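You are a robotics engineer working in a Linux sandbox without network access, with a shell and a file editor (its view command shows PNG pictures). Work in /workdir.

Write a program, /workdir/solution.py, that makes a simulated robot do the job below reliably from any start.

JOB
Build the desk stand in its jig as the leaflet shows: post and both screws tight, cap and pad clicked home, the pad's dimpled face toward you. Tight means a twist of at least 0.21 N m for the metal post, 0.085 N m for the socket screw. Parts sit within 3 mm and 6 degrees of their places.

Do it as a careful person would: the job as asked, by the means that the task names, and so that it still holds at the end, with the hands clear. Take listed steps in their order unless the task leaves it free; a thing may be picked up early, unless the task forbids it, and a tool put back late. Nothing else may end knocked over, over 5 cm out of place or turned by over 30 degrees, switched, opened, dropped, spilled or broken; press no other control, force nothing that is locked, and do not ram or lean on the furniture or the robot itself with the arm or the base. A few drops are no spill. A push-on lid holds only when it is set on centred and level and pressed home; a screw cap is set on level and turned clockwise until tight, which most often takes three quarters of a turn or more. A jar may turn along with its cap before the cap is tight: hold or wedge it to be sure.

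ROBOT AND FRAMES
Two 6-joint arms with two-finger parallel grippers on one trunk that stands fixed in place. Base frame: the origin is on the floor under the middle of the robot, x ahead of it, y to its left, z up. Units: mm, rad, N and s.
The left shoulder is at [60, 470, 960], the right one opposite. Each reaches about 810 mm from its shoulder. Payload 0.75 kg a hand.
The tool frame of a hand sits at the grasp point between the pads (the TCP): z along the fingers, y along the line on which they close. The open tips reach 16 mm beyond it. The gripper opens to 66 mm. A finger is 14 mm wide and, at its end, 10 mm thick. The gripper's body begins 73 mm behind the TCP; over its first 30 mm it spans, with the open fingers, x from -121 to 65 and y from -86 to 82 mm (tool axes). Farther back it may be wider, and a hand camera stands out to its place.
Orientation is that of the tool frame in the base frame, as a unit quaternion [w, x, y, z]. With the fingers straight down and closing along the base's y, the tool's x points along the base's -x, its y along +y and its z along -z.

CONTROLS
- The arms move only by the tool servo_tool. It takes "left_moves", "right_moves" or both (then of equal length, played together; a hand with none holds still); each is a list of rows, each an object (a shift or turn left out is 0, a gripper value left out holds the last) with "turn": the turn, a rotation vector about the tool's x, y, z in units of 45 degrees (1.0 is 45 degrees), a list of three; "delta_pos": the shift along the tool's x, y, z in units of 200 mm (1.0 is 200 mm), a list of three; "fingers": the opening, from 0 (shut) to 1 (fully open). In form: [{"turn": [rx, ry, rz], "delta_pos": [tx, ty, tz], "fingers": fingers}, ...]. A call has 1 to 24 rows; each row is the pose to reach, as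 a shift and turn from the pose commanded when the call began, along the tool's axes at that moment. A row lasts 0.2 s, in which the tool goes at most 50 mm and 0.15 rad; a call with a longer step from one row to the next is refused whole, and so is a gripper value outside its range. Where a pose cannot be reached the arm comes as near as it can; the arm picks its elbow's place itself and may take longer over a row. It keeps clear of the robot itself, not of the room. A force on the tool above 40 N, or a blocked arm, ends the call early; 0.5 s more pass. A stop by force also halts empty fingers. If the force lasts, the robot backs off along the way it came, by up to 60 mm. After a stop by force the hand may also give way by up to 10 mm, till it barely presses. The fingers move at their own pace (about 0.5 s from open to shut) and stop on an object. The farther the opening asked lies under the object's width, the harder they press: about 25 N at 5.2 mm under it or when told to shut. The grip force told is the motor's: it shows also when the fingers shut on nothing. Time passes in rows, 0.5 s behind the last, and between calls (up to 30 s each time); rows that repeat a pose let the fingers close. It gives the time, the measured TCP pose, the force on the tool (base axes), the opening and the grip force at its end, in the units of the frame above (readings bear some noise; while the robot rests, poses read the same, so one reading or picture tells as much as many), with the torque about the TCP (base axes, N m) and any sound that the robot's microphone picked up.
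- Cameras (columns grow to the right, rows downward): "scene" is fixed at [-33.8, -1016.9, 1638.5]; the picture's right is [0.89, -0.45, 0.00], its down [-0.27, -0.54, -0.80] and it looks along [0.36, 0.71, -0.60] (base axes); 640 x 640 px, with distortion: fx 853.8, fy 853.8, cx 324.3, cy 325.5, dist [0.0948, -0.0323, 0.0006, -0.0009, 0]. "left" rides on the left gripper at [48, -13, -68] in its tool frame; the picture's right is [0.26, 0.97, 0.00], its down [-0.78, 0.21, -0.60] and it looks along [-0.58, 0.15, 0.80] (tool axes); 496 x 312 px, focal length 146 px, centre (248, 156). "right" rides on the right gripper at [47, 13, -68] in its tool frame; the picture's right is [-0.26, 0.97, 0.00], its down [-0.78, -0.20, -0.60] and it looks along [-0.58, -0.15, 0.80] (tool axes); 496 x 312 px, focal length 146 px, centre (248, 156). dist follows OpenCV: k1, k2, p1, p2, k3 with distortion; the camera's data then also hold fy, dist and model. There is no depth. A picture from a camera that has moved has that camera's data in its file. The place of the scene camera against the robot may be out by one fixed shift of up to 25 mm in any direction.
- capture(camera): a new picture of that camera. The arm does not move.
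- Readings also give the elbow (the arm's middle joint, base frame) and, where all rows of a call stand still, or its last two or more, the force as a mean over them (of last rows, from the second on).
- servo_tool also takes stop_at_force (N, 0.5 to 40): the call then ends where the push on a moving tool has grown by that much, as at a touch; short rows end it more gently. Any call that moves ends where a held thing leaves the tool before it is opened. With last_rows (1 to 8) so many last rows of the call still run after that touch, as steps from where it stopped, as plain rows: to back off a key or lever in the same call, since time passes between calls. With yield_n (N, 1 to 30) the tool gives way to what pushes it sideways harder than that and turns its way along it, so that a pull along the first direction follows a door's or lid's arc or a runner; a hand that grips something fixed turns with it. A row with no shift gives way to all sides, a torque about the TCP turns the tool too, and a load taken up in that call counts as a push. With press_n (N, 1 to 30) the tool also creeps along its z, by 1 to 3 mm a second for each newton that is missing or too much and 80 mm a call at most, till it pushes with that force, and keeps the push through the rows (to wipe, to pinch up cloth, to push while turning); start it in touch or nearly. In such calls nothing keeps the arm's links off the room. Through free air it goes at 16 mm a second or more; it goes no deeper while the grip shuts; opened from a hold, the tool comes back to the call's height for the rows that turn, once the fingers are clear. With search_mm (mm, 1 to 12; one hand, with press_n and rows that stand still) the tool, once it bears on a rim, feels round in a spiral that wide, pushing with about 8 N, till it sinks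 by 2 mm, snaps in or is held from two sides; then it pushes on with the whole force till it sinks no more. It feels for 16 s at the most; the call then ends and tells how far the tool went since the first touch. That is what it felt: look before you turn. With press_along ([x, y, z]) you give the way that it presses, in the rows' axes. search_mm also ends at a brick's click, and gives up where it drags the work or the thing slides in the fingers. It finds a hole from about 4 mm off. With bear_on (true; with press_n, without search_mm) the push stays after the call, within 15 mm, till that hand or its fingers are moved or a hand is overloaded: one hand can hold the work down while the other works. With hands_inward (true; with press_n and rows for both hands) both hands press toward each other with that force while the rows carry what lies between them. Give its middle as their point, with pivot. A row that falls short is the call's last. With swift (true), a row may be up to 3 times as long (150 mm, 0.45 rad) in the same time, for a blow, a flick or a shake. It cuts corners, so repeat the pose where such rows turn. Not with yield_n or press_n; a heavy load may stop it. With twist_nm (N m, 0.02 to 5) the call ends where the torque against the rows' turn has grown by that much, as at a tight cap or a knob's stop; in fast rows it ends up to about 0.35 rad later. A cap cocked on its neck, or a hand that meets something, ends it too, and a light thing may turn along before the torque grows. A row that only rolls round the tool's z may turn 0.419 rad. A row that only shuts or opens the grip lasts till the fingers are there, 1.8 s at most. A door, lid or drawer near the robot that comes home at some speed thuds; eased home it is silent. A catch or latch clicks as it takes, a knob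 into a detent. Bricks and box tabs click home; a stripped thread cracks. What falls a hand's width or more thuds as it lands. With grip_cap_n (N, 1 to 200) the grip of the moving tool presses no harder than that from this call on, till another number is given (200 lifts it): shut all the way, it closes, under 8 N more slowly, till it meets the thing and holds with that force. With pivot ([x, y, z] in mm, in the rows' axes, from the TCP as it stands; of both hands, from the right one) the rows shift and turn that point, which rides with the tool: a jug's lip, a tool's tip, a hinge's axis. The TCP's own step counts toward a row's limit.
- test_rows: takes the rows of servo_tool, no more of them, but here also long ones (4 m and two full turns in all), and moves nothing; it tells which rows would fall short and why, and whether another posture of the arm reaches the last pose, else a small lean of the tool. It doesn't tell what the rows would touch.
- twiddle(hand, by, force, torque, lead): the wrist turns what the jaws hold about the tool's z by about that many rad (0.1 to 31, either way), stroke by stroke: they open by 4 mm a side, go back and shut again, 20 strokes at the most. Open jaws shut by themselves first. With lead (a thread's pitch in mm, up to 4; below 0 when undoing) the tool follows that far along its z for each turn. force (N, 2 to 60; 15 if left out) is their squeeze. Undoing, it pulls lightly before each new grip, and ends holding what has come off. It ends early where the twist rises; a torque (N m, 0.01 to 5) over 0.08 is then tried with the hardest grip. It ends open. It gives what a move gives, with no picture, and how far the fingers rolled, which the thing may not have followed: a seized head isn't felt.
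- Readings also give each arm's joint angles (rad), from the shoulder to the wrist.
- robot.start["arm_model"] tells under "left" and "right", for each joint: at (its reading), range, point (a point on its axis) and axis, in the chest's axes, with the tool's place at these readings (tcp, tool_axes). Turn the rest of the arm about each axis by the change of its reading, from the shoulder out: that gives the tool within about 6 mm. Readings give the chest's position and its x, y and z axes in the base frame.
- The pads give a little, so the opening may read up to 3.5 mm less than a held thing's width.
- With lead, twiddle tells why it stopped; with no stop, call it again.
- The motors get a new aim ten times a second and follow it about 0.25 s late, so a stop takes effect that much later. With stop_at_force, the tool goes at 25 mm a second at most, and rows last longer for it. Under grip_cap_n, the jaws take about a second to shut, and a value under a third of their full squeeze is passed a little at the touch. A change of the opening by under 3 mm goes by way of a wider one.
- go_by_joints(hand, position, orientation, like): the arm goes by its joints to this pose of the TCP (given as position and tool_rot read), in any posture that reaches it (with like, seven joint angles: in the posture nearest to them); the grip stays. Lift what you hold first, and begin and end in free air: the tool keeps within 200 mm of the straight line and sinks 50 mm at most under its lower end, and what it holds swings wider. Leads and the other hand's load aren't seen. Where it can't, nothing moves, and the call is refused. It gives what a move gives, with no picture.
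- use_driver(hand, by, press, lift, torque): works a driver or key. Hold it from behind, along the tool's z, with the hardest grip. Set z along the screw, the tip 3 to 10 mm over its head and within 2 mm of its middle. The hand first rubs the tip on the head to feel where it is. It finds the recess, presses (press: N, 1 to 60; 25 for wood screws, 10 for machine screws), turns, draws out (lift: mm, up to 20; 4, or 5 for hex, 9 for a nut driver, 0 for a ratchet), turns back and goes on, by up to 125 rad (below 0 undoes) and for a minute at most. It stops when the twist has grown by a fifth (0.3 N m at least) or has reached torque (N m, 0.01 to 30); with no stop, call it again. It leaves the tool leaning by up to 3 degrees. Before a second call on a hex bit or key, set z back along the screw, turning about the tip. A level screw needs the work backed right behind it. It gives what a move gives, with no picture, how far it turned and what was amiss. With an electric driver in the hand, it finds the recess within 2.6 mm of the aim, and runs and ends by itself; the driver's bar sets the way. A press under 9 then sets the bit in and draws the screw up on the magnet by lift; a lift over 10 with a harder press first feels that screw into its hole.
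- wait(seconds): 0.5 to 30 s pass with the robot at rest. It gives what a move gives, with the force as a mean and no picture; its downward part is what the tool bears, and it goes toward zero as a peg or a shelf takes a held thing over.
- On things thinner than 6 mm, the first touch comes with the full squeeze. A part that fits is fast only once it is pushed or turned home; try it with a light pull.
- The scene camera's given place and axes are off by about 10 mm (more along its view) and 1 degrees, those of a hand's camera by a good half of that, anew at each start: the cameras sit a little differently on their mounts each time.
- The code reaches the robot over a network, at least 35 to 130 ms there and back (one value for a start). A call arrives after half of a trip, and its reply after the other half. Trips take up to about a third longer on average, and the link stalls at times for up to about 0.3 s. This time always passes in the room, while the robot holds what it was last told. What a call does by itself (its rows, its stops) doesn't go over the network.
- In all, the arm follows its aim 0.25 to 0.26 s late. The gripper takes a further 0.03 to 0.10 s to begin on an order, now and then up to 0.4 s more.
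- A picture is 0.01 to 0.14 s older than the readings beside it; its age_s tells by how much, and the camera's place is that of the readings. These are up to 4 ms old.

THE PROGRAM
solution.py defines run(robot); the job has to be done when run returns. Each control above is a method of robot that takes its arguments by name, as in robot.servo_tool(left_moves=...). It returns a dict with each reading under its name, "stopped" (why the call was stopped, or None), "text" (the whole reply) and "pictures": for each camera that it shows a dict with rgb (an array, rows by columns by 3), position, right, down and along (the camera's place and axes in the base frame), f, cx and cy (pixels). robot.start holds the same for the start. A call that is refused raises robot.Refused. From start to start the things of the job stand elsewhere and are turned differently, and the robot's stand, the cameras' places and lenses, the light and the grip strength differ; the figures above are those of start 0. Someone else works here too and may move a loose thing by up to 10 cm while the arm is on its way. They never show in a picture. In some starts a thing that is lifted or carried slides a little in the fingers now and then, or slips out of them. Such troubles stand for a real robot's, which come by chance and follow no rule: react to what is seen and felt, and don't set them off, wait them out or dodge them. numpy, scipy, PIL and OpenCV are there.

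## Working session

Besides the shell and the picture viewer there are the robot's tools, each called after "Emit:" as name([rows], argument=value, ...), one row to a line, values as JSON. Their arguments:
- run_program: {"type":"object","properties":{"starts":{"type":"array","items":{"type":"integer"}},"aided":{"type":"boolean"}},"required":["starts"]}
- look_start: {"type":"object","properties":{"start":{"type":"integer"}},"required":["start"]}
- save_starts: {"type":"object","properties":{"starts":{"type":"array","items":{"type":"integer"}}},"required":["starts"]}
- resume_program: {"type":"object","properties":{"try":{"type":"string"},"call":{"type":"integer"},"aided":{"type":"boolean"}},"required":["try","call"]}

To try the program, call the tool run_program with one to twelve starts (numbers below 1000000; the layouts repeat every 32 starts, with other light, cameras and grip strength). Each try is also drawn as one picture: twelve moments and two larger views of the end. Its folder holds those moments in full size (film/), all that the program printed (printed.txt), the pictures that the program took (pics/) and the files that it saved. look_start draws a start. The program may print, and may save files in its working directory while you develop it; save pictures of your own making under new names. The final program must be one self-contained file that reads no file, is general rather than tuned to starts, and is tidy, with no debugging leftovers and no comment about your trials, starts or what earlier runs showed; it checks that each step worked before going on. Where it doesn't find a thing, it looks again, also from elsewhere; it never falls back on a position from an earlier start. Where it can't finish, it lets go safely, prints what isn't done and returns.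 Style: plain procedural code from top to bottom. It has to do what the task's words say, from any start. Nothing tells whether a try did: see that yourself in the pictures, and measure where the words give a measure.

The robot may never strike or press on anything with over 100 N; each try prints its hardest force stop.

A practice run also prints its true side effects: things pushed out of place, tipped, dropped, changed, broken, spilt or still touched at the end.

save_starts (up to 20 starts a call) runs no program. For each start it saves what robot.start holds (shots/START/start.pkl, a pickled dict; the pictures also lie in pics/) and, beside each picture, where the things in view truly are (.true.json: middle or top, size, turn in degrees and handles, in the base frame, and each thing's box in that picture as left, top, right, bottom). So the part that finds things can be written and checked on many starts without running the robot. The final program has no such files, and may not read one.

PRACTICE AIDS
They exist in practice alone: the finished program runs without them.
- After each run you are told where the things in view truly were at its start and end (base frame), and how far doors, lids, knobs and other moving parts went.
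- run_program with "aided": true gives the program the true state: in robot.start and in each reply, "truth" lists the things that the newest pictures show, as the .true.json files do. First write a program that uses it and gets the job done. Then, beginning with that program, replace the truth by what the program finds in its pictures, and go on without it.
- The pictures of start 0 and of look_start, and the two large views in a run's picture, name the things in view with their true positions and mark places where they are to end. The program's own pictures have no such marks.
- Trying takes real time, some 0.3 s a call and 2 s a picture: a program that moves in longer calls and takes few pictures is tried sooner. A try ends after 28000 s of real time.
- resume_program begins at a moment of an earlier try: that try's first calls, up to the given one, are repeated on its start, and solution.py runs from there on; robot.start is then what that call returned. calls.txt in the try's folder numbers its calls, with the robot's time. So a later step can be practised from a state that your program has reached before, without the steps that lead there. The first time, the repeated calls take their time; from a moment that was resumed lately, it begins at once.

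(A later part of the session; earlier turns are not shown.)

```bash
cd /workdir; cat src/p3*.py src/p4*.py
```

```text
# ---------------------------------------------------------------- seeing

def project(view, points):
    """Pixels of points given in the camera's frame."""
    return view['f'] * points[..., :2] / np.maximum(points[..., 2:], 1) + view['centre']


def sample(image, pixels, way=cv2.INTER_LINEAR):
    pixels = pixels.astype(np.float32)
    return cv2.remap(image, pixels[..., 0], pixels[..., 1], way, borderMode=cv2.BORDER_REPLICATE)


def finger_points(points, side, gap):
    return (points + [0, gap / 2, 0]) * [1, side, 1]


def view_from(hand, picture):
    """A picture made ready for matching: its gradients, its thin edges and the pixels free of the fingers."""
    view = {'hand': hand, 'rgb': picture['rgb'], 'gap': gap_of(hand), 'f': picture['f'],
            'centre': np.array([picture['cx'], picture['cy']]) - .5,
            'joints': joints_at(hand, camera_reading(picture) @ invert(state['mount'][hand]), state['joints'][hand], .07 * DEG)}
    smooth = cv2.GaussianBlur(255 * (picture['rgb'].astype(np.float32) / 255) ** .8, (0, 0), .7)
    gx, gy = view['gradient'] = cv2.Sobel(smooth, -1, 1, 0) / 8, cv2.Sobel(smooth, -1, 0, 1) / 8
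    double = np.dstack([(gx * gx - gy * gy).mean(2), 2 * (gx * gy).mean(2)])
    strength, angle = np.hypot(double[..., 0], double[..., 1]) ** .5, np.arctan2(double[..., 1], double[..., 0]) / 2
    grid, step = np.dstack(np.mgrid[:angle.shape[0], :angle.shape[1]][::-1]), np.dstack([np.cos(angle), np.sin(angle)])
    ridge = (strength > 2) & (strength >= sample(strength, grid + step)) & (strength >= sample(strength, grid - step))
    covered = np.zeros(angle.shape, np.uint8)
    for side in (-1, 1):
        for half in (FINGER_BLADE, FINGER_ROOT):
            hull = project(view, apply(invert(camera_seat(hand)), finger_points(half, side, view['gap'])))
            cv2.fillConvexPoly(covered, cv2.convexHull(hull.round().astype(np.int32)), 1)
    view['free'] = cv2.dilate(covered, np.ones((5, 5))) == 0
    view['edges'] = (double * (view['free'] * ridge / (strength * (strength + 8) + 1e-6))[..., None]).astype(np.float32)
    return view


def snapshot(hand):
    view = view_from(hand, state['robot'].capture(camera=hand)['pictures'][hand])
    set_joints(hand, view['joints'])
    return view


def finger_outline(view, seat):
    """Pixels along the clear edges of the open fingers, their outward normals, and which are the long ones."""
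    pixels, normals, long = [], [], []
    for side in (-1, 1):
        near = side == SIDE[view['hand']]
        for k, edge in enumerate(FINGER_EDGES):
            if near and k == 3:
                continue
            a, b, inner = apply(invert(seat), finger_points(edge, side, view['gap']))
            share = (.25 if near else .6) if k == 4 else 1
            line = project(view, a + np.outer(np.linspace(0, share, 16 if k else 4), b - a))
            normal = (line[-1] - line[0])[::-1] * [-1, 1] / np.linalg.norm(line[-1] - line[0])
            pixels.append(line)
            normals += [normal * np.sign(normal @ (line[0] - project(view, inner)))] * len(line)
            long += [k < 3] * len(line)
    return np.vstack(pixels), np.array(normals), np.array(long)


def seat_camera(view):
    """Finds how the camera sits on its hand from the outline of the fingers."""
    hand = view['hand']
    grey = cv2.GaussianBlur(view['rgb'].astype(np.float32).mean(2), (0, 0), .6)
    flat = cv2.GaussianBlur(np.clip(grey, 30, 90), (0, 0), 2)
    place = frame(p=MOUNT[hand][:3, 3])

    def outline(d):
        return finger_outline(view, place @ from_twist(d) @ invert(place) @ MOUNT[hand])

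    def contrast(d):
        pixels, normals, long = outline(d)
        return (sample(flat, (pixels + 4 * normals)[None, long]) - sample(flat, (pixels - 4 * normals)[None, long])).mean()

    d = np.zeros(6)
    for step, n in ((4, 3), (2, 1), (1, 1)):
        d = max((d + np.r_[shift * step, 0, 0, 0] for shift in np.mgrid[-n:n + 1, -n:n + 1, -n:n + 1].reshape(3, -1).T), key=contrast)
    prior = np.diag(ARM_SPREAD[-6:] ** -2.)
    for reach in (7, 5, 4, 3, 3, 2, 2):
        pixels, normals, _ = outline(d)
        steps = np.arange(-reach - 1, reach + 1.01, .25)
        profile = sample(grey, pixels[:, None] + steps[:, None] * normals[:, None])
        rise, steps = profile[:, 4:] - profile[:, :-4], steps[2:-2]
        merit = rise * (sample(grey, pixels[:, None] + (steps[:, None] - 3) * normals[:, None]) < 80)
        best = merit.argmax(1)
        peak = np.maximum(rise - rise[np.arange(len(best)), best, None] / 2, 0) * (abs(steps - steps[best, None]) < 2.1)
        offset = (peak * steps).sum(1) / (peak.sum(1) + 1e-9)
        inside = ((pixels > 5) & (pixels < np.array(grey.shape[::-1]) - 6)).all(1)
        weight = inside * (merit.max(1) > 12) / (1 + (3 * offset / reach) ** 2) ** 2
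        H = np.array([((outline(d + 1e-4 * e)[0] - pixels) * normals).sum(1) / 1e-4 for e in np.eye(6)]).T
        information = H.T @ (H * weight[:, None])
        d = d + np.linalg.solve(information + prior, H.T @ (weight * offset) - prior @ d)
    state['errors'][hand][-6:] = d
    state['cov'][np.ix_(SLOT[hand][-6:], SLOT[hand][-6:])] = (
        np.linalg.inv(information + prior) + np.diag(spread(.3, .4, .1, .1) ** 2))


def visible_edges(view, camera, name, pose, margin=2.):
    """The edge points of a thing that the view shows: points, their directions and their weights."""
    solids, (middle, radius) = SHAPES[kind_of(name)], BALL[kind_of(name)]
    seen = invert(camera) @ pose
    eye = invert(seen)[:3, 3]
    distance = np.linalg.norm(eye - middle)
    step = max(1.2, distance / 75, radius / 40)
    points, ways = edge_points(solids, eye, step)
    ahead = apply(seen, points)
    pixels = project(view, ahead)
    keep = (ahead[:, 2] > 20) & ((pixels > 4) & (pixels < np.array(view['free'].shape[::-1]) - 5)).all(1)
    keep[keep] = view['free'][tuple(pixels[keep].round().astype(int).T[::-1])]
    keep[keep] = ~hidden(solids, points[keep], eye, -.15)
    for other in things:
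        if other != name and keep.any():
            into = invert(pose_of(other)) @ pose
            other_middle, other_radius = BALL[kind_of(other)]
            way = apply(invert(into), other_middle) - eye
            along = np.clip(way @ (middle - eye) / distance ** 2, 0, 1)
            if np.linalg.norm(way - along * (middle - eye)) < other_radius + radius:
                grow = margin if {things[other]['on'], things.get(name, {}).get('on')} & set(HANDS) else -.15
                keep[keep] = ~hidden(SHAPES[kind_of(other)], apply(into, points[keep]), apply(into, eye), grow)
    points, ways = points[keep], ways[keep]
    length = np.linalg.norm(project(view, apply(seen, points + step * ways)) - pixels[keep], axis=1)
    return points, ways, np.minimum(length / 1.8, 1)


def edge_layout(view, seen, points, ways):
    """Pixels and normals of edge points, and how the pixels move with a twist of the thing."""
    ahead = apply(seen, points)
    pixels = project(view, ahead)
    lens = np.zeros((len(points), 2, 3))
    lens[:, 0, 0] = lens[:, 1, 1] = 1
    lens[:, :, 2] = -ahead[:, :2] / ahead[:, 2:]
    lens = (lens * view['f'] / ahead[:, 2, None, None]) @ seen[:3, :3]
    along = np.einsum('nij,nj->ni', lens, ways)
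    normals = along[:, ::-1] * [-1, 1] / (np.linalg.norm(along, axis=1, keepdims=True) + 1e-9)
    return pixels, normals, np.concatenate([lens, np.cross(points[:, None], lens)], axis=2)


def doubled(normals):
    return np.stack([normals[..., 0] ** 2 - normals[..., 1] ** 2, 2 * normals[..., 0] * normals[..., 1]], axis=-1)


def widened(edges, blur):
    edges = cv2.GaussianBlur(edges, (0, 0), blur) * (2.5 * blur)
    return edges / np.maximum(1, np.hypot(edges[..., :1], edges[..., 1:]))


def edge_offsets(view, pixels, normals, width):
    """How far along its normal the nearest fitting edge lies from each pixel, and how clear it is."""
    steps = np.arange(-np.ceil(5 * width + 2), np.ceil(5 * width + 2) + 1) / 2
    gx, gy = (sample(g, pixels[:, None] + steps[:, None] * normals[:, None], cv2.INTER_CUBIC) for g in view['gradient'])
    nx, ny = normals[:, 0, None, None], normals[:, 1, None, None]
    along, across = np.sqrt(((gx * nx + gy * ny) ** 2).mean(2)), np.sqrt(((gy * nx - gx * ny) ** 2).mean(2))
    middle = along[:, 1:-1]
    peak = (middle > along[:, :-2]) & (middle >= along[:, 2:]) & (across[:, 1:-1] < .6 * middle) & (middle > 2)
    merit = peak * middle / (middle + 20) * np.exp(-.5 * (steps[1:-1] / (width + .4)) ** 2)
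    best, rows = merit.argmax(1), np.arange(len(pixels))
    a, b, c = (along[rows, best + k] for k in range(3))
    return steps[best + 1] + .25 * (a - c) / np.minimum(a - 2 * b + c, -1e-6), peak[rows, best] * b / (b + 8)


def search(view, seen, edges, cov):
    """The twist, within the doubt, that lays the edge points best on the picture's edges."""
    random = state['random']
    points, ways, weights = (e[::len(edges[0]) // 130 + 1] for e in edges)
    pixels, normals, motion = edge_layout(view, seen, points, ways)
    values, vectors = np.linalg.eigh(cov)
    root = vectors * np.sqrt(np.maximum(values, 0))
    effect = np.einsum('ni,nij->nj', normals, motion) @ root * np.sqrt(weights / weights.sum())[:, None]
    _, sizes, basis = np.linalg.svd(effect, full_matrices=False)
    root, sizes = (root @ basis.T)[:, sizes > .5], sizes[sizes > .5]
    if not len(sizes):
        return np.zeros(6)
    count = int(np.clip(30 * np.prod(np.maximum(sizes, 1)), 200, 3000))
    trials = random.normal(0, 1.3, (count, len(sizes)))
    blur = np.clip(sizes[0] / 4, 1.2, 4)
    for _ in range(4):
        moved = pixels + (motion.reshape(-1, 6) @ root @ trials.T).T.reshape(len(trials), -1, 2)
        fit = (sample(widened(view['edges'], blur), moved) * doubled(normals)).sum(2) @ weights / weights.sum()
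        best = trials[np.argsort(.004 * (trials ** 2).sum(1) - fit)[:24]]
        trials = np.vstack([best] + [best + random.normal(0, 1, best.shape) * np.minimum(.7 * blur / sizes, .6) for _ in range(14)])
        blur = max(.9, .65 * blur)
    return root @ best[0]


def match(view, camera, name, pose, cov):
    """Fits a thing's edges to a view. Gives the twist to the fit, its information, its support and its size."""
    edges = visible_edges(view, camera, name, pose)
    if edges[2].sum() < 8:
        return None
    twist = search(view, invert(camera) @ pose, edges, cov)
    points, ways, weights = visible_edges(view, camera, name, pose @ from_twist(twist))
    if weights.sum() < 8:
        return None
    for width in (1.1, .9, .7, .6, .6):
        pixels, normals, motion = edge_layout(view, invert(camera) @ pose @ from_twist(twist), points, ways)
        offsets, clear = edge_offsets(view, pixels, normals, width)
        H = np.einsum('ni,nij->nj', normals, motion)
        weight = weights * clear / (1 + (offsets / (1.3 * width)) ** 2) ** 2
        information, pull = H.T @ (H * weight[:, None]), H.T @ (weight * (offsets + H @ twist))
        twist = cov @ np.linalg.solve(np.eye(6) + 4 * information @ cov, 4 * pull)
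    support = (weights * clear * np.exp(-.5 * (offsets / .8) ** 2)).sum() / weights.sum()
    measured = twist + np.linalg.solve(information + np.diag(spread(100, 100, 200, 200) ** -2.), pull - information @ twist)
    return {'twist': measured, 'fit': twist, 'information': information, 'support': support, 'size': weights.sum()}


def track(view, name, least=.25):
    """Refines a thing's pose, and the arm's errors, by a view. Gives the match, None where it isn't in view."""
    (camera, camera_J), (pose, J) = locate_camera(view['hand']), locate(name)
    middle, radius = BALL[kind_of(name)]
    way = apply(invert(pose), camera[:3, 3]) - middle
    distance = np.linalg.norm(way)
    if distance > 25 * radius or distance > 450 + radius or apply(invert(camera) @ pose, middle)[2] < -radius:
        return None
    J = adjoint(invert(pose)) @ (J - camera_J)
    # What the edge models themselves are good for: little doubt across the line of sight, more along it.
    slack = np.diag(spread(.15 + distance / 600, .15 + distance / 600, 30 / radius, 20 / radius) ** 2)
    slack[:3, :3] += np.outer(way, way) * (.006 + .3 / (radius + 8)) ** 2
    slack = adjoint(frame(p=middle)) @ slack @ adjoint(frame(p=middle)).T
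    found = match(view, camera, name, pose, J @ state['cov'] @ J.T + slack)
    if found and found['support'] > least:
        correct(J, np.linalg.solve(np.eye(6) + found['information'] @ slack, found['information']), found['twist'])
    return found


def support_of(view, name, least=.25):
    found = track(view, name, least) if name in things else None
    return found['support'] if found else 0.


def track_all(view, name):
    """Tracks the fixtures, what is built and one more thing. Gives how well that one shows."""
    for other in (*FIXTURES, *state['built']):
        if other != name:
            support_of(view, other)
    return support_of(view, name)


def look(hand, name):
    return track_all(snapshot(hand), name)


# ---------------------------------------------------------------- moving

REACH = 594.
LEAN, ROLL = np.eye(6)[[1, 5]]
RUN_UP = np.array([.55, -.6, -.8, 0, 0, 1.2]) * DEG
STIFFNESS = .8
OVER_LOOSE = TABLE + 130
PINCH = np.array([3., 0., 10.])
FINGER_POINTS = np.vstack([np.linspace(a, b, 6) for a, b in (
    ((9, 0, 16.5), (22, 7, -55)), ((-2, 0, 16.5), (-23, 6, -46)), ((9, 6, 16.5), (19, 24, -28)), ((-2, 6, 16.5), (-19, 24, -28)),
    ((20, 30, -36), (22, 45, -60)), ((-20, 30, -36), (-22, 45, -60)), ((3, 12, 2), (0, 45, -60)))])
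BODY_POINTS = np.array([(x, y, z) for xs, ys, zs in (
    ((-20, 0, 20), np.linspace(-86, 86, 9), (-73, -103)), ((42, 65), (-26, 0, 26), (-62, -90)),
    ((-45, -70, -95, -121), (-26, 0, 26), (-82, -130)), ((-36, 0, 36), (-36, 0, 36), (-130, -165, -200, -235)))
    for x in xs for y in ys for z in zs], float)
ARM_MARGINS = np.r_[np.zeros(2 * len(FINGER_POINTS)), np.full(len(BODY_POINTS), 6), np.full(8, 42)]


def order(control, **arguments):
    """Calls the robot. A part that slips out, or an arm that is stopped, ends the step at hand."""
    reply = getattr(state['robot'], control)(**arguments)
    state['sounds'] += reply.get('heard') or ''
    if reply['stopped']:
        state['command'] = dict.fromkeys(HANDS)
    if control != 'go_by_joints' or reply['stopped']:
        take_reply(reply)
        for hand in HANDS:
            name = held_by(hand)
            if name and (gap_of(hand) < things[name]['width'] - 5.5 or 'left the tool' in (reply['stopped'] or '')):
                lose(name, True)
                raise RuntimeError('the ' + name + ' slipped out')
    if reply['stopped']:
        raise RuntimeError('an arm was stopped')
    return reply


def lose(name, dropped):
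    state['lost'][name], state['dropped'] = pose_of(name), name if dropped else None
    del things[name]


def tool_pose(point, heading, tilt=0.):
    """The tool pinching at a point, its camera looking along a heading, its fingers tilted that way."""
    return frame(rot_z(heading) @ rot_y(-tilt) @ DOWN, point) @ frame(p=-PINCH)


def raised(T, height):
    return frame(T[:3, :3], T[:3, 3] + height * UP)


def within_reach(hand, T, reach=REACH):
    """The pose, drawn toward the shoulder at its own height as far as the arm needs."""
    T = T.copy()
    while stretch(hand, T) > reach:
        inward = (SHOULDER[hand] - T[:3, 3] + WRIST * T[:3, 2])[:2]
        T[:2, 3] += 2 * inward / np.linalg.norm(inward)
    return T


def readings_for(hand, T):
    """The joint readings at which the tool truly is at T."""
    q = joints_for(hand, T)
    return q - error_basis(hand, q) @ state['errors'][hand][:-6]


def leg(hand, start, end, pace):
    """Poses along a straight line, turning as the joints would, a row apart."""
    q0, q1 = joints_for(hand, start), joints_for(hand, end)
    count = int(1 + max(np.linalg.norm(end[:3, 3] - start[:3, 3]) / pace, abs(q1 - q0).max() / .13))
    return [frame(chain(hand, q0 + s * (q1 - q0))[0][:3, :3], start[:3, 3] + s * (end[:3, 3] - start[:3, 3]))
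            for s in np.arange(1, count + 1) / count]


def friction(q):
    """A joint rests at its command plus a lag, give or take a band. Gives both; the shoulder's grow with its load."""
    links = chain('left', q)[3]
    shoulder = .58 * np.hypot(*(links[0] + links[1])[:2])
    return np.array([0, .25 + shoulder, .55, 0, 0, 0]) * DEG, np.array([.15, shoulder, .3, .15, .25, .28]) * DEG


def at_ease(hand):
    """The command that leaves every joint where it is, in the middle of its band."""
    return state['joints'][hand] - friction(state['joints'][hand])[0]


def swing(hand, *aims):
    """Commands the joints to aims that are close by, and lets them come to rest."""
    for aim in aims:
        T = within_reach(hand, chain(hand, aim)[0], REACH + 6)
        order('go_by_joints', hand=hand, position=T[:3, 3].tolist(), like=list(state['reply'][hand + '_joint angles']),
              orientation=np.roll(Rotation.from_matrix(T[:3, :3]).as_quat(), 1).tolist())
        state['command'][hand] = T
    order('wait', seconds=.5)


def steer(hand, aims, gap=None):
    """Commands the joints through a list of aims."""
    if state['command'][hand] is None:
        swing(hand, at_ease(hand))
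    poses = [state['command'][hand]]
    for q in aims:
        T = within_reach(hand, chain(hand, q)[0], REACH + 5)
        start, step = poses[-1], to_twist(invert(poses[-1]) @ T)
        turn = .41 if abs(step[:5]).max() < 1e-7 else .147
        count = int(1 + max(np.linalg.norm(step[:3]) / 49, np.linalg.norm(step[3:]) / turn))
        poses += [start @ from_twist(step * (k + 1) / count) for k in range(count)]
    state['command'][hand] = None
    while len(poses) > 1:
        shifts = [to_twist(invert(poses[0]) @ T) for T in poses[1:25]]
        count = next((k + 1 for k, d in enumerate(shifts) if np.linalg.norm(d[3:]) > 2.7), len(shifts))
        rows = [{'delta_pos': (d[:3] / 200).tolist(), 'turn': (d[3:] / (45 * DEG)).tolist()} for d in shifts[:count]]
        if gap is not None:
            rows[0]['fingers'] = gap / OPENING
        if 'out of reach' in order('servo_tool', **{hand + '_moves': rows})['text']:
            return swing(hand, at_ease(hand))
        del poses[:count]
    state['command'][hand] = poses[0]


def move(hand, *goals, pace=40., gap=None):
    """Takes the tool through true poses along straight lines, easing into the last."""
    poses = [pose_of(hand)]
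    for goal in goals:
        poses += leg(hand, poses[-1], goal, pace)
    path = [readings_for(hand, T) for T in poses]
    path[-1:] = [path[-1] + share * (path[-2] - path[-1]) for share in (.35, .1, 0, 0, 0)]
    aims, edge = [], np.zeros(6)
    for before, q in zip(path, path[1:]):
        lag, band = friction(q)
        edge = np.clip(edge + 8 * (q - before), -band, band)
        aims.append(q - lag + edge)
    steer(hand, aims, gap)
    if np.linalg.norm((pose_of(hand) - within_reach(hand, goals[-1], REACH + 5))[:3, 3]) > 18:
        swing(hand, at_ease(hand))
        raise RuntimeError('the ' + hand + ' arm fell short')


def joint_effects(hand, point):
    """How a point that rides on the hand shifts and turns with each joint."""
    _, axes, points, _ = chain(hand, state['joints'][hand])
    return np.c_[np.cross(axes, point - points), axes].T


def miss_of(hand, goal, spot):
    return apply(goal, spot) - apply(pose_of(hand), spot)


def is_at(hand, goal, spot, side, height):
    miss = miss_of(hand, goal, spot)
    return np.hypot(*miss[:2]) < side and abs(miss[2]) < height and np.trace(goal[:3, :3].T @ pose_of(hand)[:3, :3]) > 2.9993


def settle(hand, goal, spot, side, height, tries):
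    """Brings a spot on the tool to where the goal has it.

    Single joints stick and jump, but the same short run-up of all joints ends alike each time.
    So the run-up is repeated, its aim trimmed by the last miss.
    """
    J = joint_effects(hand, apply(pose_of(hand), spot))
    away = RUN_UP.copy()
    away[3:5] = np.clip(-np.linalg.lstsq(J[:2, 3:5], J[:2] @ RUN_UP, rcond=.01)[0], -3 * DEG, 3 * DEG)
    for attempt in range(tries):
        if is_at(hand, goal, spot, side, height):
            break
        q = readings_for(hand, at(*state['trim'][hand]) @ goal)
        lag, band = friction(q)
        edge = np.sign(away) * band
        swing(hand, q - lag + away + edge, q - lag - edge)
        miss = miss_of(hand, goal, spot)
        state['trim'][hand] = np.clip(state['trim'][hand] + miss * (.85 if abs(miss).max() > 1 else .55), -5, 5)


def sink(hand, depth):
    """Lowers the shoulder's command by some mm; where the hand is held up, each mm presses with about 0.8 N. Gives the way gone."""
    tip = apply(pose_of(hand), PINCH)
    shoulder = joints_for(hand, state['command'][hand])[1] - depth / joint_effects(hand, tip)[2, 1]
    swing(hand, at_ease(hand) * (1 - LEAN) + shoulder * LEAN)
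    return tip[2] - apply(pose_of(hand), PINCH)[2]


def glide(hand, goal):
    """Goes on to a pose a little farther down, where a part that is held fits closely."""
    q = readings_for(hand, at(*state['trim'][hand]) @ goal)
    lag, band = friction(q)
    swing(hand, q - lag + band * np.clip(4 * (q - state['joints'][hand]) / DEG + 2 * LEAN, -1, 1))


def relax(hand):
    steer(hand, [at_ease(hand)])


def set_gap(hand, gap):
    order('servo_tool', **{hand + '_moves': [{'fingers': gap / OPENING}] * 2})


def held_by(hand):
    return next((name for name, thing in things.items() if thing['on'] == hand), None)


def arm_points(hand, T, gap):
    """Points on the fingers, the gripper and the forearm."""
    elbow, wrist = chain(hand, joints_for(hand, T))[2][2:4]
    fingers = [finger_points(FINGER_POINTS, side, gap) for side in (-1, 1)]
    return np.vstack([apply(T, np.vstack(fingers + [BODY_POINTS])), np.linspace(wrist, elbow, 8)])


def room_round(points, but=()):
    """How far points stay from the known things."""
    room = np.full(points.shape[:-1], FREE)
    if 'leaflet' in state:
        local = apply(invert(state['leaflet']), points)
        room[local[..., 1] > -40] = clearance(BACKDROP, local[local[..., 1] > -40])
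    for name in things:
        if name not in but:
            local, (middle, radius) = apply(invert(pose_of(name)), points), BALL[kind_of(name)]
            near = np.linalg.norm(local - middle, axis=-1) < radius + 60
            room[near] = np.minimum(room[near], clearance(SHAPES[kind_of(name)], local[near]))
    return room


def arm_room(hand, poses, gap, but=()):
    """For each pose, the room that is left between the arm and the things or the table."""
    points = np.array([arm_points(hand, T, gap) for T in poses])
    room = np.minimum(room_round(points, but), points[..., 2] - TABLE + 4)
    return (room - ARM_MARGINS).min(1)


def joints_allow(hand, T):
    q = joints_for(hand, T)
    return stretch(hand, T) <= REACH and (q > JOINT_LOW).all() and (q < JOINT_HIGH).all()


def travel(hand, goal, gap=None):
    """Goes up, across as low as is clear of everything, and down to the goal."""
    start, load = pose_of(hand), held_by(hand)
    hanging = np.array([[0., 0., 17.]])
    if load:
        hanging = np.vstack([hanging, apply(things[load]['pose'], edge_points(SHAPES[kind_of(load)], FREE * UP, 8.)[0])])
    lowest = [apply(T, hanging)[:, 2].min() for T in (start, goal)]
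    far = np.linalg.norm(goal[:2, 3] - start[:2, 3]) > 40 or np.trace(goal[:3, :3].T @ start[:3, :3]) < 2.9
    for level in np.arange(OVER_LOOSE if far else min(lowest), 1100, 20):
        over = [within_reach(hand, raised(T, max(0, level - low)), max(584, stretch(hand, T))) for T, low in zip((start, goal), lowest)]
        path = over[:1] + leg(hand, *over, 20)
        if (arm_room(hand, path, max(gap or 0, gap_of(hand)), [load]).min() > 6 * far
                and room_round(np.array([apply(T, hanging) for T in path]), [load]).min() > 6 + 8 * far):
            break
    move(hand, *over, goal, gap=gap)


def park(hand):
    place = tool_pose((270, -SIDE[hand] * 470, 1040), 0)
    if np.linalg.norm(pose_of(hand)[:3, 3] - place[:3, 3]) > 60:
        travel(hand, place)
```

```bash
cd /workdir; cat src/p6*.py
```

```text
# ---------------------------------------------------------------- choosing a grip

ALL_ROUND, LENGTHWISE, CROSSWISE = range(24), (0, 12), (6, 18)
# Where a part may be pinched: along it, the fingertips' height on it, its width there, the headings, the cost.
GRIPS = {
    'foot': [(0, 16, 15.6, ALL_ROUND, 0)],
    'weight': [(0, 0, 56, ALL_ROUND, 0)],
    'dome': [(0, 25, 39, ALL_ROUND, 0)],
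    'post': [(0, 63, 32, ALL_ROUND, 0), (0, 91, 21.2, ALL_ROUND, 1)],
    'sleeve': [(0, 59, 40, ALL_ROUND, 0)],
    'collar': [(0, 3, 42, ALL_ROUND, 0), (50, 19, 10.2, ALL_ROUND, 30)],
    'cap': [(0, 2, 39.2, ALL_ROUND, 0)],
    'nylon': [(0, -3, 24, ALL_ROUND, 0)],
    'arm': [(35, 2, 17.5, LENGTHWISE, 0), (89, 19, 10.2, ALL_ROUND, 30)],
    'cup': [(0, .6, 22, ALL_ROUND, 0)],
    'screw': [(0, 12, 9.6, ALL_ROUND, 0)],
    'holder': [(34, 13, 17.5, LENGTHWISE, 0), (0, 2, 24, ALL_ROUND, 2), (34, 17, 24, CROSSWISE, 3)],
    'pad': [(0, 90, 8, LENGTHWISE, 0), (0, 70, 8, LENGTHWISE, 1)],
}
# Where each part ends: on what, where on it, how far above that its way is free, and where it begins to fit closely.
SEATS = {
    'foot': ('jig', at(z=8), 5, 5),
    'weight1': ('foot', at(z=4), 48, 31),
    'weight2': ('foot', at(z=10), 42, 25),
    'dome': ('foot', at(z=4), 48, 18.5),
    'post': ('foot', at(z=42), 10, 10),
    'sleeve': ('post', at(), 111, 81),
    'collar': ('post', at(z=81.7), 30, 30),
    'cap': ('post', at(z=102), 9, 9),
    'nylon1': ('collar', at(50, 0, 12), 19, 19),
    'arm': ('collar', at(50, 0, 14), 17, 17),
    'cup1': ('arm', at(z=13.3), 4.4, 4.4),
    'nylon2': ('arm', at(89, 0, 13.3), 19, 19),
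    'screw1': ('collar', at(50, 0, 27.3), 8, 3.8),
    'holder': ('arm', at(89, 0, 15.3), 17, 17),
    'cup2': ('holder', at(z=13.3), 4.4, 4.4),
    'screw2': ('arm', at(89, 0, 28.8), 6, 3.8),
    'pad': ('holder', at(34, 0, 11.5), 20.5, 20.5),
}
HEADINGS = np.arange(0, 360, 15) * DEG
TILTS = np.array([0, 6, 12, 18, 24, 30, 36, 42, 48, -12, -24]) * DEG
RELAY_COST = 5


def upright(T):
    return at(*T[:3, 3], yaw_of(T))


def seat_of(name):
    """Where a part is to end, turned as the jig is."""
    base, place = SEATS[name][:2]
    T, jig = pose_of(base) @ place, pose_of('jig')
    if name in FORKS:
        way = apply(jig, FORKS[name]) - T[:3, 3]
        return at(*T[:3, 3], np.arctan2(way[1], way[0]))
    return T @ at(yaw=yaw_of(jig) - yaw_of(T))


def wide_for(width):
    return min(OPENING, width + 18)


def lift_for(name):
    return 45 if name == 'pad' else 25


@functools.cache
def grips_on(kind):
    """The tool's poses on a part, its widths and the costs, in rows that differ only by their heading."""
    grips, widths, costs = [], [], []
    for along, tips, width, headings, cost in GRIPS[kind]:
        fingers = np.vstack([finger_points(FINGER_POINTS, side, width + 4) for side in (-1, 1)])
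        for tilt in TILTS:
            grips.append([tool_pose((along, 0, tips + 6.8 * np.cos(tilt) + 4.3 * abs(np.sin(tilt))), way, tilt) for way in HEADINGS])
            widths.append(width)
            costs.append([cost + (tilt / .5) ** 2 if k in headings and clearance(SHAPES[kind], apply(grip, fingers)).min() > 0 else FREE
                          for k, grip in enumerate(grips[-1])])
    return np.array(grips), widths, np.array(costs)


def efforts(name, pose, lift, spare=18):
    """For each hand and grip, what it costs to hold a part at a pose and to lift it from there; FREE where it can't."""
    grips, widths, own = grips_on(kind_of(name))
    costs = np.full((len(HANDS), *own.shape), FREE)
    for h, hand in enumerate(HANDS):
        for row, poses in enumerate(pose @ grips):
            able = [k for k, T in enumerate(poses) if own[row, k] < FREE and joints_allow(hand, T) and joints_allow(hand, raised(T, lift))]
            if able:
                room = np.minimum(*(arm_room(hand, [raised(T, up) for T in poses[able]], min(OPENING, widths[row] + spare), [name])
                                    for up in (0, lift)))
                for k, free in zip(able, room):
                    q, far = joints_for(hand, poses[k]), max(0, stretch(hand, poses[k]) - 545)
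                    if free > 0:
                        costs[h, row, k] = (q[5] / 2.2) ** 2 + (q[3] / .8) ** 2 + 6 / (free + 1) + (far / 25) ** 2
    return costs


def best_way(name, taking, giving, precise=False):
    """The cheapest hand and grip for a carry. A round part may arrive at any turn."""
    grips, widths, own = grips_on(kind_of(name))
    if precise:
        eyes = (grips @ MOUNT['right'])[..., :3, 3]
        giving = giving + own + (np.arctan2(np.hypot(eyes[..., 0], eyes[..., 1]), eyes[..., 2]) / .7) ** 2
    taking = taking + (0 if precise else np.minimum(own, 2 + own / 8))
    total = taking + (giving.min(2, keepdims=True) if kind_of(name) in ROUND else giving)
    h, row, k = np.unravel_index(total.argmin(), total.shape)
    turn = HEADINGS[giving[h, row].argmin()] - HEADINGS[k] if kind_of(name) in ROUND else 0
    return {'cost': total[h, row, k], 'hand': HANDS[h], 'grip': grips[row, k], 'width': widths[row], 'turn': turn}


def free_spots(name):
    """Places on the mat, clear of everything, that lie well for one hand or for both."""
    points = np.array([(x, y, TABLE + 9) for x in range(260, 540, 15) for y in range(-450, 400, 15)], float)
    radius = 30 + np.hypot(*footprint(kind_of(name))[:, :2].T).max() * (.5 if kind_of(name) in ('arm', 'collar', 'holder') else 1)
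    cells = ((points[:, :2] - BENCH[::2]) / CELL).astype(int)
    mat = cv2.blur(state['mat'], (int(radius),) * 2)[tuple(cells.T)]
    points = points[(mat > .8) & (room_round(points, [name]) > radius - 15) & (room_round(points - 8 * UP, [name]) > 8)]
    far = np.array([np.maximum(np.hypot(*(points - SHOULDER[hand])[:, :2].T), 400) for hand in HANDS])
    spots = []
    for order_of_merit in (far[0], far[1], far.max(0), far.max(0), far.max(0)):
        apart = [p for p in points[np.argsort(order_of_merit)] if all(np.linalg.norm(p - other) > 70 for other in spots)]
        spots += apart[:1]
    return [at(x, y, TABLE) for x, y, _ in spots]


def plan_carry(name, relay=True, aside=False):
    """The way to take a part to its seat, or else to a spot from which that goes better. Gives the way and that spot."""
    kind = kind_of(name)
    taking = efforts(name, upright(pose_of(name)), lift_for(name))
    lowest = SEATS[name][3] - 5 if kind == 'nylon' else 2
    giving = 0 * taking if aside else efforts(name, raised(seat_of(name), lowest), SEATS[name][2] + 10 - lowest, 6)
    best, best_spot = best_way(name, taking, giving + FREE * aside, True), None
    wanted = best['cost'] > (RELAY_COST + 5 if relay and kind not in ('nylon', 'cup', 'screw') else FREE / 2)
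    for spot in free_spots(name) if wanted and kind not in ('pad', 'nylon') else ():
        for yaw in [0] if kind in ROUND else np.arange(0, 360, 45) * DEG:
            pose = spot @ at(yaw=yaw) @ at(*-BALL[kind][0][:2])
            there = efforts(name, pose, lift_for(name))
            way = best_way(name, taking, there)
            way['cost'] = way['cost'] / 2 + RELAY_COST + best_way(name, there, giving, True)['cost']
            if way['cost'] < best['cost']:
                best, best_spot = way, pose
    if best['cost'] >= FREE / 2:
        raise RuntimeError('no grip reaches the ' + name)
    return best, best_spot


# ---------------------------------------------------------------- handling

HOVER, SURE = 3., .36
PECKS = [np.array([r * np.cos(a), r * np.sin(a), 0]) for r, a in [(0, 0)] * 2 + [(.7 + .12 * k, 2.4 * k) for k in range(7)]]
SMALL, STURDY = ('nylon', 'cup', 'screw'), ('foot', 'weight', 'dome', 'post', 'sleeve', 'collar', 'cap')
CREEP, SLIDE = np.array([.5, .1, .5, .5 * DEG, 3 * DEG, .5 * DEG]), np.array([2.5, .1, 2.5, 1.5 * DEG, 7 * DEG, 4 * DEG])


def grip_pose(name, way, height=0.):
    return within_reach(way['hand'], raised(upright(pose_of(name)) @ way['grip'], height))


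def approach(name, way):
    """Brings the open hand over a part. Gives whether the part is there."""
    hand, kind, loose = way['hand'], kind_of(name), things[name]['on'] is None
    clear = max(s[4] for s in SHAPES[kind]) - apply(way['grip'], PINCH)[2] + 7
    park(OTHER[hand])
    travel(hand, grip_pose(name, way, clear + 30), gap=wide_for(way['width']))
    for side, turn in ((2.5, 2), (6, 10)):
        if loose:
            loosen(name, spread(side, .1, .1, turn * (kind not in ROUND)))
        support = look(hand, name)
        if support > SURE or not loose:
            break
    if support > .15:
        move(hand, grip_pose(name, way, clear + 6), pace=20)
        support = look(hand, name)
    return support > (SURE if loose else .25)


def pick(name, way):
    hand, slack = way['hand'], .65 if kind_of(name) in SMALL else 1.1
    height = pose_of(hand)[2, 3] - grip_pose(name, way)[2, 3]
    move(hand, grip_pose(name, way, height - 4), grip_pose(name, way, 3), pace=12)
    look(hand, name)
    settle(hand, grip_pose(name, way), PINCH, 1.2 * slack, slack, 5)
    set_gap(hand, 0)
    if not -5 < gap_of(hand) - way['width'] < 3:
        raise RuntimeError('the fingers missed the ' + name)
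    state['origin'], state['sounds'] = (dict(way, turn=0), upright(pose_of(name))), ''
    hand_over(name, hand)
    things[name]['width'] = way['width']
    loosen(name, np.array([.7, 2, .4, 2 * DEG, 1.5 * DEG, 2 * DEG]), invert(things[name]['pose']) @ frame(p=PINCH))
    pin(name, way['grip'] @ frame(p=PINCH), hand, frame(p=PINCH), np.array([FREE, .2, FREE, .7 * DEG, FREE, FREE]))
    move(hand, within_reach(hand, raised(pose_of(hand), lift_for(name))), pace=10)
    look_at_load(hand)


def look_at_load(hand, jolt=1.):
    """Looks how the held part lies in the fingers. It creeps a little with each jolt, and it may have slid."""
    name, view = held_by(hand), snapshot(hand)
    pinch = invert(things[name]['pose']) @ frame(p=PINCH)
    loosen(name, jolt * CREEP, pinch)
    loosen(name, spread(0, 0, 0, jolt * {'foot': 4, 'collar': 2}.get(name, 0)), frame(p=pinch[:3, 3]))
    cov, unmoved = state['cov'].copy(), support_of(view, name, FREE)
    loosen(name, SLIDE, pinch)
    if support_of(view, name, FREE) < unmoved + .05:
        state['cov'] = cov
    track_all(view, name)


def bear_down(hand, push, way, held_up=0.):
    """Sinks by a way at most, until the hand is held up by a push. Gives the mm of command by which it is held up."""
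    floor = apply(pose_of(hand), PINCH)[2] - way
    while held_up < push / STIFFNESS and way > 0:
        step = min(way + 1.5, 2 + push / STIFFNESS - held_up, 6)
        held_up += step - sink(hand, step)
        way = apply(pose_of(hand), PINCH)[2] - floor
    return held_up


def open_and_rise(hand, width):
    set_gap(hand, min(OPENING, width + 14))
    move(hand, within_reach(hand, raised(pose_of(hand), 35)), pace=12)


def set_down(name, way, spot):
    hand = way['hand']

    def over(height):
        return spot @ at(z=height, yaw=way['turn']) @ invert(things[name]['pose'])

    travel(hand, within_reach(hand, over(lift_for(name))))
    look_at_load(hand)
    move(hand, over(8), pace=10)
    settle(hand, over(3), PINCH, 3, 1.5, 2)
    bear_down(hand, 1.6, 12)
    put(name, None, at(*pose_of(name)[:2, 3], spot[2, 3], yaw_of(pose_of(name))), spread(3, .1, .1, 3))
    open_and_rise(hand, way['width'])
    look(hand, name)


def over_seat(name, height):
    """The tool's pose that has the held part at a height over its seat; a round part keeps the turn that it has."""
    return seat_of(name) @ at(z=height, yaw=state['turn']) @ invert(things[name]['pose'])


def above_seat(name):
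    seat = seat_of(name)
    return rot_z(yaw_of(seat)) @ apply(invert(seat), pose_of(name)[:3, 3])


def bring(name, way):
    hand, (_, _, free, close) = way['hand'], SEATS[name]
    state['turn'] = way['turn']
    travel(hand, within_reach(hand, over_seat(name, free + 25)))
    may_have_shifted()
    look_at_load(hand)
    move(hand, over_seat(name, free + 9), pace=10)
    look_at_load(hand, .3)
    if free > close + 10:
        move(hand, over_seat(name, free + 4), over_seat(name, close + 7), pace=8)
        look_at_load(hand, .3)


def may_have_shifted():
    """The stand has play in its nest, the collar turns on the post, and the arm and the holder swing in their forks."""
    for name, deviations in (('foot', spread(.3, 0, .05, .3)), ('collar', spread(.1, .1, .4, 1.2))):
        if name in state['built']:
            loosen(name, deviations)
    for name in FORKS:
        if name in state['built']:
            base, place = SEATS[name][:2]
            loosen(name, spread(.3, .15, .3, .8), invert(things[name]['pose']) @ at(*FORKS[name]))
            pin(name, at(z=7), base, place @ at(z=7, yaw=yaw_of(invert(pose_of(base)) @ pose_of(name))), spread(.6, FREE, FREE, FREE))


def line_up(name, hand, shift):
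    """Holds the part just over its seat, where the shoulder alone will swing it in."""
    spot, (_, _, free, close) = things[name]['pose'][:3, 3], SEATS[name]
    height = HOVER + (free - close if free < close + 10 else 0)

    def goal():
        down = joint_effects(hand, apply(pose_of(hand), spot))[:3, 1]
        hover = np.clip(above_seat(name)[2] - close, height - 1, height + 1)
        return at(*(hover * down / down[2] + shift)) @ over_seat(name, close)

    slack = .7 if kind_of(name) in STURDY else .55
    for tries in (2, 3, 3):
        settle(hand, goal(), spot, .8 * slack, 1.2, tries)
        look_at_load(hand, .1)
        if is_at(hand, goal(), spot, slack, 1.3):
            break


def wiggle(hand, sway, roll):
    """Sways the wrist round in loops and rolls it to and fro while the hand bears down. Gives how far it sank."""
    tip = apply(pose_of(hand), PINCH)
    aim = at_ease(hand) * (1 - LEAN) + joints_for(hand, state['command'][hand]) * LEAN
    bend = np.linalg.pinv(joint_effects(hand, tip)[:2, 3:5], .2)
    steer(hand, [aim + np.clip(min(k, 19 - k) / 4, 0, 1) * np.r_[0, 0, 0, sway * bend @ [np.cos(k), np.sin(k)], roll * np.sin(.65 * k)]
                 for k in range(21)])
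    return tip[2] - apply(pose_of(hand), PINCH)[2]


def work_down(name, hand, floor, enough, firm):
    """Bears the part down toward a floor over its seat. Where it catches, a firm hand wiggles it. Gives whether it got low enough."""
    held_up = 0
    for share in (0, .6, 1) if firm else (0,):
        if share:
            held_up -= wiggle(hand, 7 * share, 3.5 * DEG * share * (kind_of(name) not in ROUND))
        held_up = bear_down(hand, 3.6 if firm else 1.8, above_seat(name)[2] - floor, held_up)
        if above_seat(name)[2] < enough:
            break
    if above_seat(name)[2] > enough - .7:
        may_have_shifted()
        look_at_load(hand)
    return above_seat(name)[2] < enough


def enter(name, hand):
    """Pecks round the seat until the part goes in."""
    close = SEATS[name][3]
    inside = 1.5 if name == 'foot' else close - 3
    for shift in PECKS:
        line_up(name, hand, shift)
        if work_down(name, hand, inside - .8, inside, kind_of(name) in STURDY):
            return True
        if name != 'foot':
            inside = max(inside, min(above_seat(name)[2], close + .5) - 2.6)
    return False


def rest_height(name):
    """How far over its seat a part comes to lie: a tower bears it up where the collar droops."""
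    return max(0, apply(pose_of('jig'), FORKS[name])[2] - seat_of(name)[2, 3]) if name in FORKS else 0


def lower(name, hand):
    """Takes the entered part down to its seat. Where it lands beside its fork, it is lifted and set down again."""
    rest = rest_height(name)
    while above_seat(name)[2] > rest + 13:
        before = above_seat(name)[2]
        glide(hand, over_seat(name, max(before - 14, rest + 9)))
        if before - above_seat(name)[2] < 1.5:
            break
    for nudge in (0, .8, -.8, 0) if name in FORKS else ():
        if work_down(name, hand, rest - 3, rest + 2, True):
            return True
        jig = pose_of('jig')
        fork = apply(invert(seat_of(name)) @ jig, FORKS[name])[0]
        aside = apply(invert(jig) @ pose_of(name), np.array([fork, 0, 0]))[1]
        glide(hand, at(*jig[:3, 1] * (nudge - .5 * aside)) @ over_seat(name, rest + 10))
    return work_down(name, hand, rest - 3, rest + 2, True)


def press_home(name, hand):
    """Presses harder and harder until the part clicks."""
    held_up = 0
    if above_seat(name)[2] > 9:
        glide(hand, over_seat(name, 6))
    while 'snap' not in state['sounds'] and held_up < 28 / STIFFNESS:
        held_up += 3.5 - sink(hand, 3.5)
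    return 'snap' in state['sounds']


def is_seated(name, hand, last, least=.3):
    """Looks whether a part that the hand has left at a pose lies on its seat."""
    seat, view, kind = seat_of(name), snapshot(hand), kind_of(name)
    base = 'jig' if name in FORKS else SEATS[name][0]
    pose = invert(pose_of(base)) @ seat @ at(z=rest_height(name), yaw=yaw_of(invert(seat) @ last))
    put(name, base, pose, spread(.6, .4 if kind == 'cup' else 1.2, 1.5, 0 if kind in ROUND else 4 if name == 'foot' else 2))
    may_have_shifted()
    support, lie = track_all(view, name), to_twist(invert(seat_of(name)) @ pose_of(name))
    if kind in ('cap', 'pad') and state['sounds'].rfind('snap') <= state['sounds'].rfind('pop'):
        return False
    if name == 'foot' and (np.hypot(*lie[3:5]) > 2.2 * DEG or abs(lie[5]) > 4 * DEG):
        return False
    return support > least and np.hypot(*lie[:2]) < 2.5


def let_go(name, way):
    """Opens the hand and looks at the part. Gives whether it lies on its seat."""
    last = pose_of(name)
    hand_over(name, None)
    open_and_rise(way['hand'], way['width'])
    return is_seated(name, way['hand'], last)


# ---------------------------------------------------------------- tightening

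PITCH, ROLL_END = 1.25, 2.35
AXLE = np.array([.8, 0, 16.5])
# What a threaded part bears on and how far over that it ends, where the fingertips may turn it (height and width),
# how far it surely turns freely, the torque beyond friction that shows it tight, and how many grips must find that.
THREADS = {'post': ('foot', 37, ((100, 32), (80, 32), (60, 32)), 22, .26, 1),
           'screw1': ('cup1', -6.6, ((7.2, 9.6),), 37, .04, 3),
           'screw2': ('cup2', -6.6, ((7.2, 9.6),), 37, .04, 3)}


def twist_on(hand):
    return -pose_of(hand)[:3, 2] @ state['reply'][hand + '_moment']


def roll_of(hand):
    return SIDE[hand] * state['joints'][hand][5]


def roll_to(hand, aim, roll, pace):
    start = SIDE[hand] * aim[5]
    angles = np.linspace(start, roll, 2 + int(abs(roll - start) / pace))
    steer(hand, [aim + (SIDE[hand] * angle - aim[5]) * ROLL for angle in angles])


def wind_up(hand, torque):
    """Turns on in small steps. Gives whether the wrist came to bear the torque."""
    aim, borne = at_ease(hand), [0, 0, 0, 0]
    while len(borne) < 11 and np.mean(borne[-4:]) < torque or len(borne) < 8:
        aim = aim + SIDE[hand] * 4.5 * DEG * ROLL
        steer(hand, [aim])
        borne.append(twist_on(hand))
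    relax(hand)
    return np.mean(borne[-4:]) >= torque


def turning_pose(name, hand, height, tilt):
    """The tool over a threaded part with its roll wound back. Its fingers close across the jig and so centre the part."""
    jig, part = pose_of('jig'), pose_of(name)
    point = apply(part, (pose_of(THREADS[name][0])[2, 3] + height - part[2, 3]) * UP)
    point -= jig[:3, 1] * np.clip(apply(invert(jig), point)[1], -1.5, 1.5)
    out = point - SHOULDER[hand]
    heading = np.arctan2(out[1], out[0])
    roll = (heading - yaw_of(jig) + 2.8) % np.pi - 2.8
    return frame(rot_z(heading) @ rot_y(-tilt) @ DOWN, point) @ at(yaw=roll) @ frame(p=-AXLE)


def tighten(name):
    """Turns a part in, stroke by stroke. Near the end the strokes go bit by bit, and the wrist feels for the torque."""
    base, end, holds, free_turn, torque, proofs = THREADS[name]
    hand = min(HANDS, key=lambda hand: np.linalg.norm(pose_of(name)[:3, 3] - SHOULDER[hand]) - 15 * SIDE[hand] * (name != 'post'))
    choices = [(height, width, tilt) for tilt in np.arange(0, 11, 2) * DEG for height, width in holds]
    height, width, tilt = min(choices, key=lambda c: max(stretch(hand, turning_pose(name, hand, c[0], c[2])) - 575, 0) + 100 * c[2])
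    top = pose_of(name)[2, 3] + max(s[4] for s in SHAPES[kind_of(name)]) - pose_of(base)[2, 3]
    gap, idle, tight = width + (10 if name == 'post' else 6.5), [.03] * 3, 0
    things[name].setdefault('turned', 0)

    def over(level):
        return within_reach(hand, turning_pose(name, hand, level, tilt))

    def to_go():
        return max(pose_of(name)[2, 3] - pose_of(base)[2, 3] - end, 0)

    park(OTHER[hand])
    travel(hand, over(top + 25), gap=gap + 4)
    look(hand, name)
    move(hand, over(top + 6), pace=10)
    look(hand, name)
    move(hand, over(top + 3), over(height + 3), pace=10, gap=gap)
    for stroke in range(30):
        if stroke % 3 == 0 or tight or not is_at(hand, over(height + .5 * to_go()), AXLE, 1.2, 2):
            may_have_shifted()
            look(hand, name)
        settle(hand, over(height + .5 * to_go()), AXLE, .8, .9, 4)
        set_gap(hand, 0)
        start, turned = roll_of(hand), things[name]['turned']
        if not -3.5 < gap_of(hand) - width < 2:
            raise RuntimeError('the fingers missed the ' + name)
        while roll_of(hand) < ROLL_END - .1:
            bearing = at_ease(hand) + (friction(state['joints'][hand])[1] + .1 * DEG * (turned < 5)) * LEAN
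            roll_to(hand, bearing, min(max(start + free_turn - turned, roll_of(hand) + .8), ROLL_END), .15 if turned < 2 else .3)
            if turned + roll_of(hand) - start < free_turn - 1:
                idle.append(twist_on(hand))
            if twist_on(hand) > np.median(idle) + max(.7 * torque, .1 * (turned < free_turn - 5)):
                break
        feel = roll_of(hand) < ROLL_END - .1 or twist_on(hand) > np.median(idle) + .7 * torque or tight
        tight = tight + 1 if feel and (name == 'post' or turned > free_turn - 3) and wind_up(hand, np.median(idle) + torque) else 0
        things[name]['turned'] += roll_of(hand) - start
        things[name]['pose'] = raised(things[name]['pose'], -min(.92 * (roll_of(hand) - start) * PITCH / (2 * np.pi), to_go()))
        loosen(name, spread(.1, .3, .3, 0))
        set_gap(hand, gap)
        if tight == proofs:
            break
        roll_to(hand, at_ease(hand), start, .4)
    move(hand, within_reach(hand, raised(pose_of(hand), top - height + 25)), pace=12)
    if tight < proofs:
        raise RuntimeError('the ' + name + ' did not come tight')
    for part, on, place in [('collar', 'post', SEATS['collar'][1])] * (name == 'screw1') + [(name, base, at(z=end))]:
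        loosen(part, spread(0, 1, 2, 0))
        pin(part, np.eye(4), on, place @ at(yaw=yaw_of(invert(pose_of(on)) @ pose_of(part))), spread(FREE, .3, .5, FREE))
    look(hand, name)
```

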